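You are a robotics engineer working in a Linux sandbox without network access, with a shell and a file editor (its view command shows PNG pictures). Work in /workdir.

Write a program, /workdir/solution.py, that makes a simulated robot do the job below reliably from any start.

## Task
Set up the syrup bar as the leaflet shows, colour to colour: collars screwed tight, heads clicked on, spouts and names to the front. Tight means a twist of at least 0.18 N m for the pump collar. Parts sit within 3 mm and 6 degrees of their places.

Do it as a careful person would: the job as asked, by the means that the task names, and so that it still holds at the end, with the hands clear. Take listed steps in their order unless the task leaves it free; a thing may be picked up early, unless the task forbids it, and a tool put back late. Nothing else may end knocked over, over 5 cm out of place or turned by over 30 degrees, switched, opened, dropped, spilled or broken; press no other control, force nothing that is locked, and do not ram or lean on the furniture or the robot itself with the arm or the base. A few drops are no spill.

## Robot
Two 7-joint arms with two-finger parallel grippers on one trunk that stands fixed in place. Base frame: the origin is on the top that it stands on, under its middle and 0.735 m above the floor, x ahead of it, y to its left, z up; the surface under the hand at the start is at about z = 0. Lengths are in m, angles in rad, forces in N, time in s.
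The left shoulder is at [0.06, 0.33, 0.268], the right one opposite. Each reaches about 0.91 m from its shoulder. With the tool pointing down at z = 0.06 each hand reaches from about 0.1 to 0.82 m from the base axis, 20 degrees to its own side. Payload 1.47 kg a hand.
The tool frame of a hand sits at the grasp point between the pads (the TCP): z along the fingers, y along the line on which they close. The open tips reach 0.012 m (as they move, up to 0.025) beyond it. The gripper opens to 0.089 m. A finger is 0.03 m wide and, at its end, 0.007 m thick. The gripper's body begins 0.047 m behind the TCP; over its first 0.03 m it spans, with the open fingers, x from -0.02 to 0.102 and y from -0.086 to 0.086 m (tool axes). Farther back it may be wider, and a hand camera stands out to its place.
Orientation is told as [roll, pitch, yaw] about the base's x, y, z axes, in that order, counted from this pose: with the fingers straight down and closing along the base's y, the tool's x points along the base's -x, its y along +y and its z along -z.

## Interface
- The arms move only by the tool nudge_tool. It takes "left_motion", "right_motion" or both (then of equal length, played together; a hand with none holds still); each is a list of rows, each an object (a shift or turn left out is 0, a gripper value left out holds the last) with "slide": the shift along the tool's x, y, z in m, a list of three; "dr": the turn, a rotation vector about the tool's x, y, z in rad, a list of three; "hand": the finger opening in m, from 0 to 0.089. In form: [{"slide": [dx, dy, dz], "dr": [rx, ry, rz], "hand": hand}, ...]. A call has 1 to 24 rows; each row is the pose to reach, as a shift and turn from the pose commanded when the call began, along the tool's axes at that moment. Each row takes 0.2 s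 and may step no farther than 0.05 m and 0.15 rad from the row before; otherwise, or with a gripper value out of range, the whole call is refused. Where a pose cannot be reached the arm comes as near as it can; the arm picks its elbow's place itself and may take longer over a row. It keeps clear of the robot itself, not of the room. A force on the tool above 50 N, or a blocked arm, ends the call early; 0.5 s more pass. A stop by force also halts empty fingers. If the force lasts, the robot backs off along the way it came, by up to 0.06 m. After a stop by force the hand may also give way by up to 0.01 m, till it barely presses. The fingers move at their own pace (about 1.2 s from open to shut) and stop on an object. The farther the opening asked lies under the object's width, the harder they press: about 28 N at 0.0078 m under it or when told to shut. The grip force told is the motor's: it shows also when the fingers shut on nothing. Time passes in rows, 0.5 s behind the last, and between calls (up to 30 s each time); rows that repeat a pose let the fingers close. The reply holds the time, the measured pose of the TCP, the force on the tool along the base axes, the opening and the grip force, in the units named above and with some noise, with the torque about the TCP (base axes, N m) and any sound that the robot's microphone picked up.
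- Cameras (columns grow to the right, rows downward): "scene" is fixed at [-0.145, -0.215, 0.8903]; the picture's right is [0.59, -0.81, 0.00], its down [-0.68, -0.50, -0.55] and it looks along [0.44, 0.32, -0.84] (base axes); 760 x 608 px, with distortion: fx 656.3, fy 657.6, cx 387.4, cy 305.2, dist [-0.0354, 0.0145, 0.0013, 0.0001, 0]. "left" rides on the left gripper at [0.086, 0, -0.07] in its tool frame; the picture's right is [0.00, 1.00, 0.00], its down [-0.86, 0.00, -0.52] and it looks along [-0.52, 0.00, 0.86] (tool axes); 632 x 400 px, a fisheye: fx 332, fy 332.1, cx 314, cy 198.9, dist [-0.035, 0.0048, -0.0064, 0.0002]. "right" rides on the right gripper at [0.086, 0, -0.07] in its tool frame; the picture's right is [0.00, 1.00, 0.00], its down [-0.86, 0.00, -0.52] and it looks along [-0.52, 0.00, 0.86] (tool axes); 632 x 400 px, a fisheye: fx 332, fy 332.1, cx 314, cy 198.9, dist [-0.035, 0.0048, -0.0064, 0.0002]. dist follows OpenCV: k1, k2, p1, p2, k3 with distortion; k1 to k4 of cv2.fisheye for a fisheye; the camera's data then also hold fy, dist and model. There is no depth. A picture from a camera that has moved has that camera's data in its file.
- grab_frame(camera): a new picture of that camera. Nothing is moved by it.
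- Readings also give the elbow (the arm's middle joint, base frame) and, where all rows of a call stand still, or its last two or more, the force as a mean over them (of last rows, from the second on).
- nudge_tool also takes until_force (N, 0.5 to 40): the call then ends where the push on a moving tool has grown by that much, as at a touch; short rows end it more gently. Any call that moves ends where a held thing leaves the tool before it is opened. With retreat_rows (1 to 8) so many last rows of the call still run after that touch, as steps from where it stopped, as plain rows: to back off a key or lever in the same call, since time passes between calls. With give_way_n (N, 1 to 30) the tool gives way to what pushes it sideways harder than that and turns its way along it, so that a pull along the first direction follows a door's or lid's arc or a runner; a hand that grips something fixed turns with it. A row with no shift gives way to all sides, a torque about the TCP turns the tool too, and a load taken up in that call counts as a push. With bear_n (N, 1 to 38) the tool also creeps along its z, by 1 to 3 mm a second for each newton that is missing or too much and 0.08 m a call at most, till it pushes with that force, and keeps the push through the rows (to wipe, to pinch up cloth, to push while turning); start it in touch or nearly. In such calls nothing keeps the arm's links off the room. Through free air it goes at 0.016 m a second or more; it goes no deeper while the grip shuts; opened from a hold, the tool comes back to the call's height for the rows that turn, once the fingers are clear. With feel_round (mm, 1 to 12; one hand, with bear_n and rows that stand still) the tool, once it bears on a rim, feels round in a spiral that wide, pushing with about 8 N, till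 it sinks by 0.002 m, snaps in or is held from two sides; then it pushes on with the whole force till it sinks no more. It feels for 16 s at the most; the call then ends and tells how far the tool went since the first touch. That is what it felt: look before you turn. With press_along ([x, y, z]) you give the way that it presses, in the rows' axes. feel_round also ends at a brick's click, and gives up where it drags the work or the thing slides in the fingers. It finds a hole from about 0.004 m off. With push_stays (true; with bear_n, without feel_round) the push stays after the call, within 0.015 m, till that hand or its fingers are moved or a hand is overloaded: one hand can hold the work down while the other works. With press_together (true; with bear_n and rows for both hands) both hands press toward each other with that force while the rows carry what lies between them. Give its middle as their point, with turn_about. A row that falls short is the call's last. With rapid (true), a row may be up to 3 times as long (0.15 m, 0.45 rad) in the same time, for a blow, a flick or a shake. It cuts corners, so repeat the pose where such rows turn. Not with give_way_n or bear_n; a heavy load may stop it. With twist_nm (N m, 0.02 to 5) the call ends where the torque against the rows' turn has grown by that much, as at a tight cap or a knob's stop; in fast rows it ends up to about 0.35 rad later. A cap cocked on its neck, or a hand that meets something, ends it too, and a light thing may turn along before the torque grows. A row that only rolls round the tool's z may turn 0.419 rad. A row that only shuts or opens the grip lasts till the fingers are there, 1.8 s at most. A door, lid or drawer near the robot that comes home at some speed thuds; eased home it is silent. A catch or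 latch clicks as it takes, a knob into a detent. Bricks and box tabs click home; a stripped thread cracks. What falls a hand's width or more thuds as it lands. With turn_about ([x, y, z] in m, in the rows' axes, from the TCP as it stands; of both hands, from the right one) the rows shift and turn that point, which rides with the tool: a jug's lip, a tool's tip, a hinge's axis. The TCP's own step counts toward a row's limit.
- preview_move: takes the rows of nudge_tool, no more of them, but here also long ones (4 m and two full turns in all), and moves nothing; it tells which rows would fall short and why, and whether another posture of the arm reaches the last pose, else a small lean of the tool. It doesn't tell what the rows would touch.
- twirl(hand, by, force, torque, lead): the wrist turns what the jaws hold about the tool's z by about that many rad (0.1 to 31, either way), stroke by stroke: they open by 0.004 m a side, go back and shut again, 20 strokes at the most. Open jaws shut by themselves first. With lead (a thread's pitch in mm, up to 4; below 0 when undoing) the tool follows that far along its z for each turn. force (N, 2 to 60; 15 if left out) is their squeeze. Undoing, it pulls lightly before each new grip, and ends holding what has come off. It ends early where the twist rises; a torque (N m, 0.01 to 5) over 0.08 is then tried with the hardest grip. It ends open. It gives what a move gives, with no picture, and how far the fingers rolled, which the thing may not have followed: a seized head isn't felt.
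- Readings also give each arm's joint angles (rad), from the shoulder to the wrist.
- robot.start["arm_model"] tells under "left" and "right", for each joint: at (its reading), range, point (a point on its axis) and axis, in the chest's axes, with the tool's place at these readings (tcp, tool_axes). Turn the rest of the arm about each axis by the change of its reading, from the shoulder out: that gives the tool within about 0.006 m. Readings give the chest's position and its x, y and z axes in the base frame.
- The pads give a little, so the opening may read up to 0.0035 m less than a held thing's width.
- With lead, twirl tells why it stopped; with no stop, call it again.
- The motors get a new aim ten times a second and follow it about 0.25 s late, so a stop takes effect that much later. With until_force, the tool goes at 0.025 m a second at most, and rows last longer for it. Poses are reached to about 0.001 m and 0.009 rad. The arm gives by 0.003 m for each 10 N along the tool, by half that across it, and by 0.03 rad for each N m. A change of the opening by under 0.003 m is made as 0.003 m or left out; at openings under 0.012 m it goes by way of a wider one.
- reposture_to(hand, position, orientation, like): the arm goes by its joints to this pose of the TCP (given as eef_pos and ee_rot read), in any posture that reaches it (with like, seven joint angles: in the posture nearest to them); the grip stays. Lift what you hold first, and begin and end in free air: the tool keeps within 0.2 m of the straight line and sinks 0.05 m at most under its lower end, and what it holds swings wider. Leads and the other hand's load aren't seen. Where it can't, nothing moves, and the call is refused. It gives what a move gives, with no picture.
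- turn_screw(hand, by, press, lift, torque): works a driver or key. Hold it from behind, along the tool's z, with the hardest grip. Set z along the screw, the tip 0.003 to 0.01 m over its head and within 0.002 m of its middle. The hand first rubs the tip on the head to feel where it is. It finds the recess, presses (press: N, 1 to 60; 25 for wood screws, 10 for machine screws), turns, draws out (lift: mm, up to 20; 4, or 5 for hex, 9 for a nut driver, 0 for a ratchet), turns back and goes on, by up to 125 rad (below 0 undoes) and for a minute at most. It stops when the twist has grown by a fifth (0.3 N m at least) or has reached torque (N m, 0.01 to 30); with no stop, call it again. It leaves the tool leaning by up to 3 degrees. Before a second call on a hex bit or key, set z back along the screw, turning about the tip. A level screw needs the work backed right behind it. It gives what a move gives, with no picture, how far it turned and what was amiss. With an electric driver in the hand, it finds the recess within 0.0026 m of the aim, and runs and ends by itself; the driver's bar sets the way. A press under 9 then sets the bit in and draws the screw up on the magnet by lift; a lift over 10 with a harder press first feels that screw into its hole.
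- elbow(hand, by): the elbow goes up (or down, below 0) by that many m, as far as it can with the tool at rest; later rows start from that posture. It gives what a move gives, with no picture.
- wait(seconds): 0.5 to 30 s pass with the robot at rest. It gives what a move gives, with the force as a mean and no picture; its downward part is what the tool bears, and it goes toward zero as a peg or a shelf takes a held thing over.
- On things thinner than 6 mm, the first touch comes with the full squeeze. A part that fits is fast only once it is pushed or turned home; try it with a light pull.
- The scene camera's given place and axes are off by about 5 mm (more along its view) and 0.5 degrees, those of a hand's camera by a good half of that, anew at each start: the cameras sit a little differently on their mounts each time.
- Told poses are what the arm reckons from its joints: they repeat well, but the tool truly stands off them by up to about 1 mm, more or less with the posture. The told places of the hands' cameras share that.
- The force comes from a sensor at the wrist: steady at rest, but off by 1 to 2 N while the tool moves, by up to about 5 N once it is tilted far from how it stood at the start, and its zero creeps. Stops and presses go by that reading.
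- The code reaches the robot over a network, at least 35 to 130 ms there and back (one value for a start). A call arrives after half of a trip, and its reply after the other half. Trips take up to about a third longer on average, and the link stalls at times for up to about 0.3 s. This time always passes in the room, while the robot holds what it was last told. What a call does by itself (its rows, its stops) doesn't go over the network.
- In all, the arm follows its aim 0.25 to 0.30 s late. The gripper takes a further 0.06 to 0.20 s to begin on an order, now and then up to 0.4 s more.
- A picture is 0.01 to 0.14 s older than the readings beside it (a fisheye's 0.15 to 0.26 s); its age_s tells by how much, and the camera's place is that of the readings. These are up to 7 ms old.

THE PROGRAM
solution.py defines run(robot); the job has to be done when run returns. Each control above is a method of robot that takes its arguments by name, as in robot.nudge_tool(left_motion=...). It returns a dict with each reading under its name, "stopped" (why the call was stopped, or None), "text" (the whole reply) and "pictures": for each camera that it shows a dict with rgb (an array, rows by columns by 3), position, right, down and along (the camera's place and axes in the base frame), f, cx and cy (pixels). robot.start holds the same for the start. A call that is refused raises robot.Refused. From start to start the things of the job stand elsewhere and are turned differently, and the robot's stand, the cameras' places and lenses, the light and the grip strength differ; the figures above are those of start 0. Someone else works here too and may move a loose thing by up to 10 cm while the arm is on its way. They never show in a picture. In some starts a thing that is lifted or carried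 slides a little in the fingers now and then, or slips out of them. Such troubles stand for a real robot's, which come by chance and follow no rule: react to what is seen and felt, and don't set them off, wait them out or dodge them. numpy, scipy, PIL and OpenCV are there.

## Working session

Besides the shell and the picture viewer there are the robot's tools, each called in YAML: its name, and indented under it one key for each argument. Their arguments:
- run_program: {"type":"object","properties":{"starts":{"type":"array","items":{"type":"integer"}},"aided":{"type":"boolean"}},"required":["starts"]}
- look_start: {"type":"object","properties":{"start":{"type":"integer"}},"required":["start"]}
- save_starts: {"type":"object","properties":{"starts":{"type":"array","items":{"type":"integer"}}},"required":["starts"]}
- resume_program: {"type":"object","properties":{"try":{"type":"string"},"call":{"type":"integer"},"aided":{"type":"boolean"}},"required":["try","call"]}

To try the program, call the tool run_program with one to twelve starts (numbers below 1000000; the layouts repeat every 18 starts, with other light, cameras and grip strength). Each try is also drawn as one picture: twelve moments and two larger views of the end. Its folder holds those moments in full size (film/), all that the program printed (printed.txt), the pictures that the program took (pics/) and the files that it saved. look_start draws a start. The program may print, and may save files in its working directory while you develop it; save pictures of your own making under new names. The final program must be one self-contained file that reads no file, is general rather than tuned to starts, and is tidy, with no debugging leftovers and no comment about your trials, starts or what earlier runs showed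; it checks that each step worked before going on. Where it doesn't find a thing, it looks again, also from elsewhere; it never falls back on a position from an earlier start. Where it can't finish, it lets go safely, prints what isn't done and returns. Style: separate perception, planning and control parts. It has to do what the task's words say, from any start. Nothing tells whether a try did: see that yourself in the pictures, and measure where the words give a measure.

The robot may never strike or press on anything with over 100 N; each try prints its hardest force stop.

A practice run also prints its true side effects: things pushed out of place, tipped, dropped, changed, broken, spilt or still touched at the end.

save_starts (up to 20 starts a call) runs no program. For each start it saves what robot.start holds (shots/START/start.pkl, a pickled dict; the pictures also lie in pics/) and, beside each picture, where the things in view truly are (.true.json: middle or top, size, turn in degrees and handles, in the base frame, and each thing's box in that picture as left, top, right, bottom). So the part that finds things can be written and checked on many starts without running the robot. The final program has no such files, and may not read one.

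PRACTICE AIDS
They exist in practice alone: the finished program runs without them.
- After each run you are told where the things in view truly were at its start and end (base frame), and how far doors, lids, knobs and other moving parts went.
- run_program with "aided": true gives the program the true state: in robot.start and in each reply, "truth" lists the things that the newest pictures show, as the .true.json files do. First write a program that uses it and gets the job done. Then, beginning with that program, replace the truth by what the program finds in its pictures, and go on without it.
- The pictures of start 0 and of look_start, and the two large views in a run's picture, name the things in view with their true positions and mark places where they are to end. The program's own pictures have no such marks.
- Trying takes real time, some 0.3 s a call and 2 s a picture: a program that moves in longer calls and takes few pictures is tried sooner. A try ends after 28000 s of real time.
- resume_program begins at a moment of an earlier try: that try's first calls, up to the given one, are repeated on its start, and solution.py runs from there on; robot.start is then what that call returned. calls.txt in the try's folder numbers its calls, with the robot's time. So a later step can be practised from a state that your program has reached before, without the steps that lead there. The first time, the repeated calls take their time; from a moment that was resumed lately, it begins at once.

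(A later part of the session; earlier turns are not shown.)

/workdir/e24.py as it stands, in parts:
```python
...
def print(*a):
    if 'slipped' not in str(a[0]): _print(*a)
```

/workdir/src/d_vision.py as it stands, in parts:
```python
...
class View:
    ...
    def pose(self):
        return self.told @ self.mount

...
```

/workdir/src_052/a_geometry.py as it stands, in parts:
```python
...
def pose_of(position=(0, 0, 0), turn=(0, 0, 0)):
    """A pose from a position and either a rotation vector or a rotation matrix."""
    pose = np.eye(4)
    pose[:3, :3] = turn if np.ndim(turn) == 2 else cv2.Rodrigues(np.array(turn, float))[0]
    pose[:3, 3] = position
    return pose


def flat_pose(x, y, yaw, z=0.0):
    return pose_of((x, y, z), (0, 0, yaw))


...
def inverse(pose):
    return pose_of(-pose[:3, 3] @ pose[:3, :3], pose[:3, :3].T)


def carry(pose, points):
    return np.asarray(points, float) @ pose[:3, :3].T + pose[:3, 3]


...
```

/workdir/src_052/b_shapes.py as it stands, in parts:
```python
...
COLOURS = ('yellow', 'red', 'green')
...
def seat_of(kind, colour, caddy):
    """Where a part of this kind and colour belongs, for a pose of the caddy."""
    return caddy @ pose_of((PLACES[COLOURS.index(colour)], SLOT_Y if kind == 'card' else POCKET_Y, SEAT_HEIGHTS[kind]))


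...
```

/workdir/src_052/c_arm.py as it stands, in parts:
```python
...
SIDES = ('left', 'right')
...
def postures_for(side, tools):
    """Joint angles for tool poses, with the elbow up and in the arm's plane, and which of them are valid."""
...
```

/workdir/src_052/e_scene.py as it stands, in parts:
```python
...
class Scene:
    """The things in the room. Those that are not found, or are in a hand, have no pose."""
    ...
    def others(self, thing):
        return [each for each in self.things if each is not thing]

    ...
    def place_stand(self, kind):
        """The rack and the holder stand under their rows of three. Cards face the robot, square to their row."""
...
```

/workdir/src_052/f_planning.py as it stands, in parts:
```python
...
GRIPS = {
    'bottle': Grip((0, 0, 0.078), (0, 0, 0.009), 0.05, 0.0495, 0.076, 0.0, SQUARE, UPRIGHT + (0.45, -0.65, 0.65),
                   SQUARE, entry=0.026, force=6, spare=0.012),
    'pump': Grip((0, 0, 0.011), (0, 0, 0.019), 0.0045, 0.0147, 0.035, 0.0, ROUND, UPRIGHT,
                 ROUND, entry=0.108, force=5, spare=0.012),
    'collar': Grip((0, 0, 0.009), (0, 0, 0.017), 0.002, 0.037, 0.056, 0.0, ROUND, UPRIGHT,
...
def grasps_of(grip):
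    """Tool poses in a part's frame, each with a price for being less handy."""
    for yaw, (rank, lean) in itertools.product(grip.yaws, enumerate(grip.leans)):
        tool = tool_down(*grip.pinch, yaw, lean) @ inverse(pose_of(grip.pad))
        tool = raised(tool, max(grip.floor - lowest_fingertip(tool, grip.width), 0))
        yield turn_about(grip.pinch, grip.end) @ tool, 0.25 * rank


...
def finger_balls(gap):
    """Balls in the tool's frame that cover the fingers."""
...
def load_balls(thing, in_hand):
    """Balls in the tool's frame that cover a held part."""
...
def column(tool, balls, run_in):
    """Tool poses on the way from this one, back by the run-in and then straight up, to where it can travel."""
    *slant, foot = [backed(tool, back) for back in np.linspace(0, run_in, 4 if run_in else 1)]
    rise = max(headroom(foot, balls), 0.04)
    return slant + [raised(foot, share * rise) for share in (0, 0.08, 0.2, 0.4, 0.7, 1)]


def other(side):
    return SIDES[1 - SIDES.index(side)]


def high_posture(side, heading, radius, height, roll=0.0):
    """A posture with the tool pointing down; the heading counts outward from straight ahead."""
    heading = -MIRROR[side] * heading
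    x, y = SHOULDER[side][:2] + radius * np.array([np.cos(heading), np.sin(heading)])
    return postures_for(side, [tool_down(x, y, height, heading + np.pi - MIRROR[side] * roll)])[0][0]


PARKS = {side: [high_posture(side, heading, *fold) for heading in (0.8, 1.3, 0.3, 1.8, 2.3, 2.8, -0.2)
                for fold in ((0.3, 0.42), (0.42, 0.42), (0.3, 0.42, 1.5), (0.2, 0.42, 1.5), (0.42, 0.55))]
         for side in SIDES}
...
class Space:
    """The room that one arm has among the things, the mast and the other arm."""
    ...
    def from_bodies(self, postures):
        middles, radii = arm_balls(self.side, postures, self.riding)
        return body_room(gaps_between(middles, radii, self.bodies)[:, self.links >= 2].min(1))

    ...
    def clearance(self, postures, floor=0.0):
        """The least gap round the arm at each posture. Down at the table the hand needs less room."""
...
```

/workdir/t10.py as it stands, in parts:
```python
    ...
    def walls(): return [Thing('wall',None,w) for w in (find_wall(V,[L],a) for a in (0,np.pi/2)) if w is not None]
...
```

```bash
cd /workdir && cat > y7.py <<'EOF'
from uc import *
import time
def scene(x,y):
    S=Scene(); S.caddy.pose=flat_pose(.265,.147,np.radians(147))
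    for k in ('bottle','pump','collar'):
        for c in COLOURS: S.parts[k][c].pose=seat_of(k,c,S.caddy.pose)
    for c,(a,b,t) in zip(COLOURS,((.284,-.236,-80),(.382,-.011,177),(.292,-.165,-94))): S.parts['head'][c].pose=flat_pose(a,b,np.radians(t))@pose_of((0,.016,0))
    for c,(a,b) in zip(COLOURS,((.474,-.219),(.445,-.293),(.503,-.144))): S.parts['card'][c].pose=flat_pose(a,b,np.radians(-111),.005)
    S.place_stand('card'); S.rack.pose=flat_pose(.375,.348,np.radians(-64)); S.leaflet.pose=flat_pose(.48,.145,np.radians(-94))
    W=list(S.walls.values()); W[0].pose=flat_pose(.72,0,-np.pi/2); W[1].pose=flat_pose(0,.69,0)
    p=S.parts['collar']['green']; p.pose=flat_pose(x,y,0); return S,p
now={h:high_posture(h,0,.3,.4) for h in SIDES}
if __name__=='__main__':
    S,p=scene(.07,-.247); things=S.others(p)
    for gi,g0 in enumerate((GRIPS['collar']._replace(opening=.05),GRIPS['collar']._replace(opening=.046,pad=(0,0,.021)))):
      for lean in (-1.15,-.95,-.75,-.55,.3,.55,.75,.95,1.15):
        g=g0._replace(leans=(lean,),yaws=tuple(np.arange(24)*np.pi/12)); out=f'{gi} {lean:5.2f}'
        for side in SIDES:
          for run_in in (0,.06,.12):
            best=(-1,0,0)
            for grasp,_ in grasps_of(g):
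                f=finger_balls(g.opening); col=column(p.pose@grasp,f+load_balls(p,inverse(grasp)),run_in); q,ok=postures_for(side,col)
                if ok.all():
                    c=Space(side,things,f).clearance(q).min()
                    if c>-.02:
                        r=max(Space(side,[],f,k).from_bodies(q).min() for k in PARKS[other(side)]); best=max(best,(min(c,r),c,r))
            out+=f' | {side[0]}{run_in:.2f} {best[1]*1000:3.0f} {best[2]*1000:3.0f}' if best[0]>-1 else f' | {side[0]}{run_in:.2f}   -   -'
        print(out,'lift',round(carry(grasp,g.pad)[2]*1000,1),flush=True)
EOF
time python3 y7.py
```

```text
0 -1.15 | l0.00   -   - | l0.06   -   - | l0.12   -   - | r0.00   -   - | r0.06   -   - | r0.12   -   - lift 18.8
0 -0.95 | l0.00   -   - | l0.06   -   - | l0.12   -   - | r0.00   -   - | r0.06   -   - | r0.12   -   - lift 18.6
0 -0.75 | l0.00  -6  -6 | l0.06  -6  -6 | l0.12  -6  -6 | r0.00  -1  17 | r0.06  -1   3 | r0.12  -2  16 lift 17.7
0 -0.55 | l0.00  -2  -2 | l0.06  -2  -2 | l0.12  -2  -2 | r0.00  -2  30 | r0.06  -2  14 | r0.12  -2  13 lift 16.2
0  0.30 | l0.00 -15 -15 | l0.06 -15 -15 | l0.12 -15 -15 | r0.00   -   - | r0.06   -   - | r0.12   -   - lift 13.6
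0  0.55 | l0.00 -14 -14 | l0.06 -13 -13 | l0.12 -13 -13 | r0.00   -   - | r0.06   -   - | r0.12   -   - lift 16.2
0  0.75 | l0.00  -6  -6 | l0.06  -6  -6 | l0.12  -6  -6 | r0.00   -   - | r0.06   -   - | r0.12   -   - lift 17.7
0  0.95 | l0.00  -5  -5 | l0.06  -5  -5 | l0.12  -5  -5 | r0.00   -   - | r0.06   -   - | r0.12   -   - lift 18.6
0  1.15 | l0.00  -4  -4 | l0.06  -4  -4 | l0.12  -4  -4 | r0.00   -   - | r0.06   -   - | r0.12   -   - lift 18.8
1 -1.15 | l0.00   -   - | l0.06   -   - | l0.12   -   - | r0.00   -   - | r0.06   -   - | r0.12   -   - lift 17.1
1 -0.95 | l0.00   -   - | l0.06   -   - | l0.12   -   - | r0.00   -   - | r0.06   -   - | r0.12   -   - lift 16.2
1 -0.75 | l0.00  -5  -5 | l0.06  -5  -5 | l0.12  -5  -5 | r0.00  -0  17 | r0.06  -0   2 | r0.12  -0  16 lift 14.8
1 -0.55 | l0.00  -3  -3 | l0.06  -3  -3 | l0.12  -3  -3 | r0.00  -1  29 | r0.06  -1  13 | r0.12  -1  12 lift 12.8
1  0.30 | l0.00 -15 -15 | l0.06 -15 -15 | l0.12 -15 -15 | r0.00   -   - | r0.06   -   - | r0.12   -   - lift 9.8
1  0.55 | l0.00 -12 -12 | l0.06 -12 -12 | l0.12 -12 -12 | r0.00   -   - | r0.06   -   - | r0.12   -   - lift 12.8
1  0.75 | l0.00  -5  -5 | l0.06  -5  -5 | l0.12  -5  -5 | r0.00   -   - | r0.06   -   - | r0.12   -   - lift 14.8
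1  0.95 | l0.00  -4  -4 | l0.06  -4  -4 | l0.12  -4  -4 | r0.00   -   - | r0.06   -   - | r0.12   -   - lift 16.2
1  1.15 | l0.00  -2  -2 | l0.06  -2  -2 | l0.12  -2  -2 | r0.00   -   - | r0.06   -   - | r0.12   -   - lift 17.1
real	0m18.901s
user	0m19.017s
sys	0m0.036s
```

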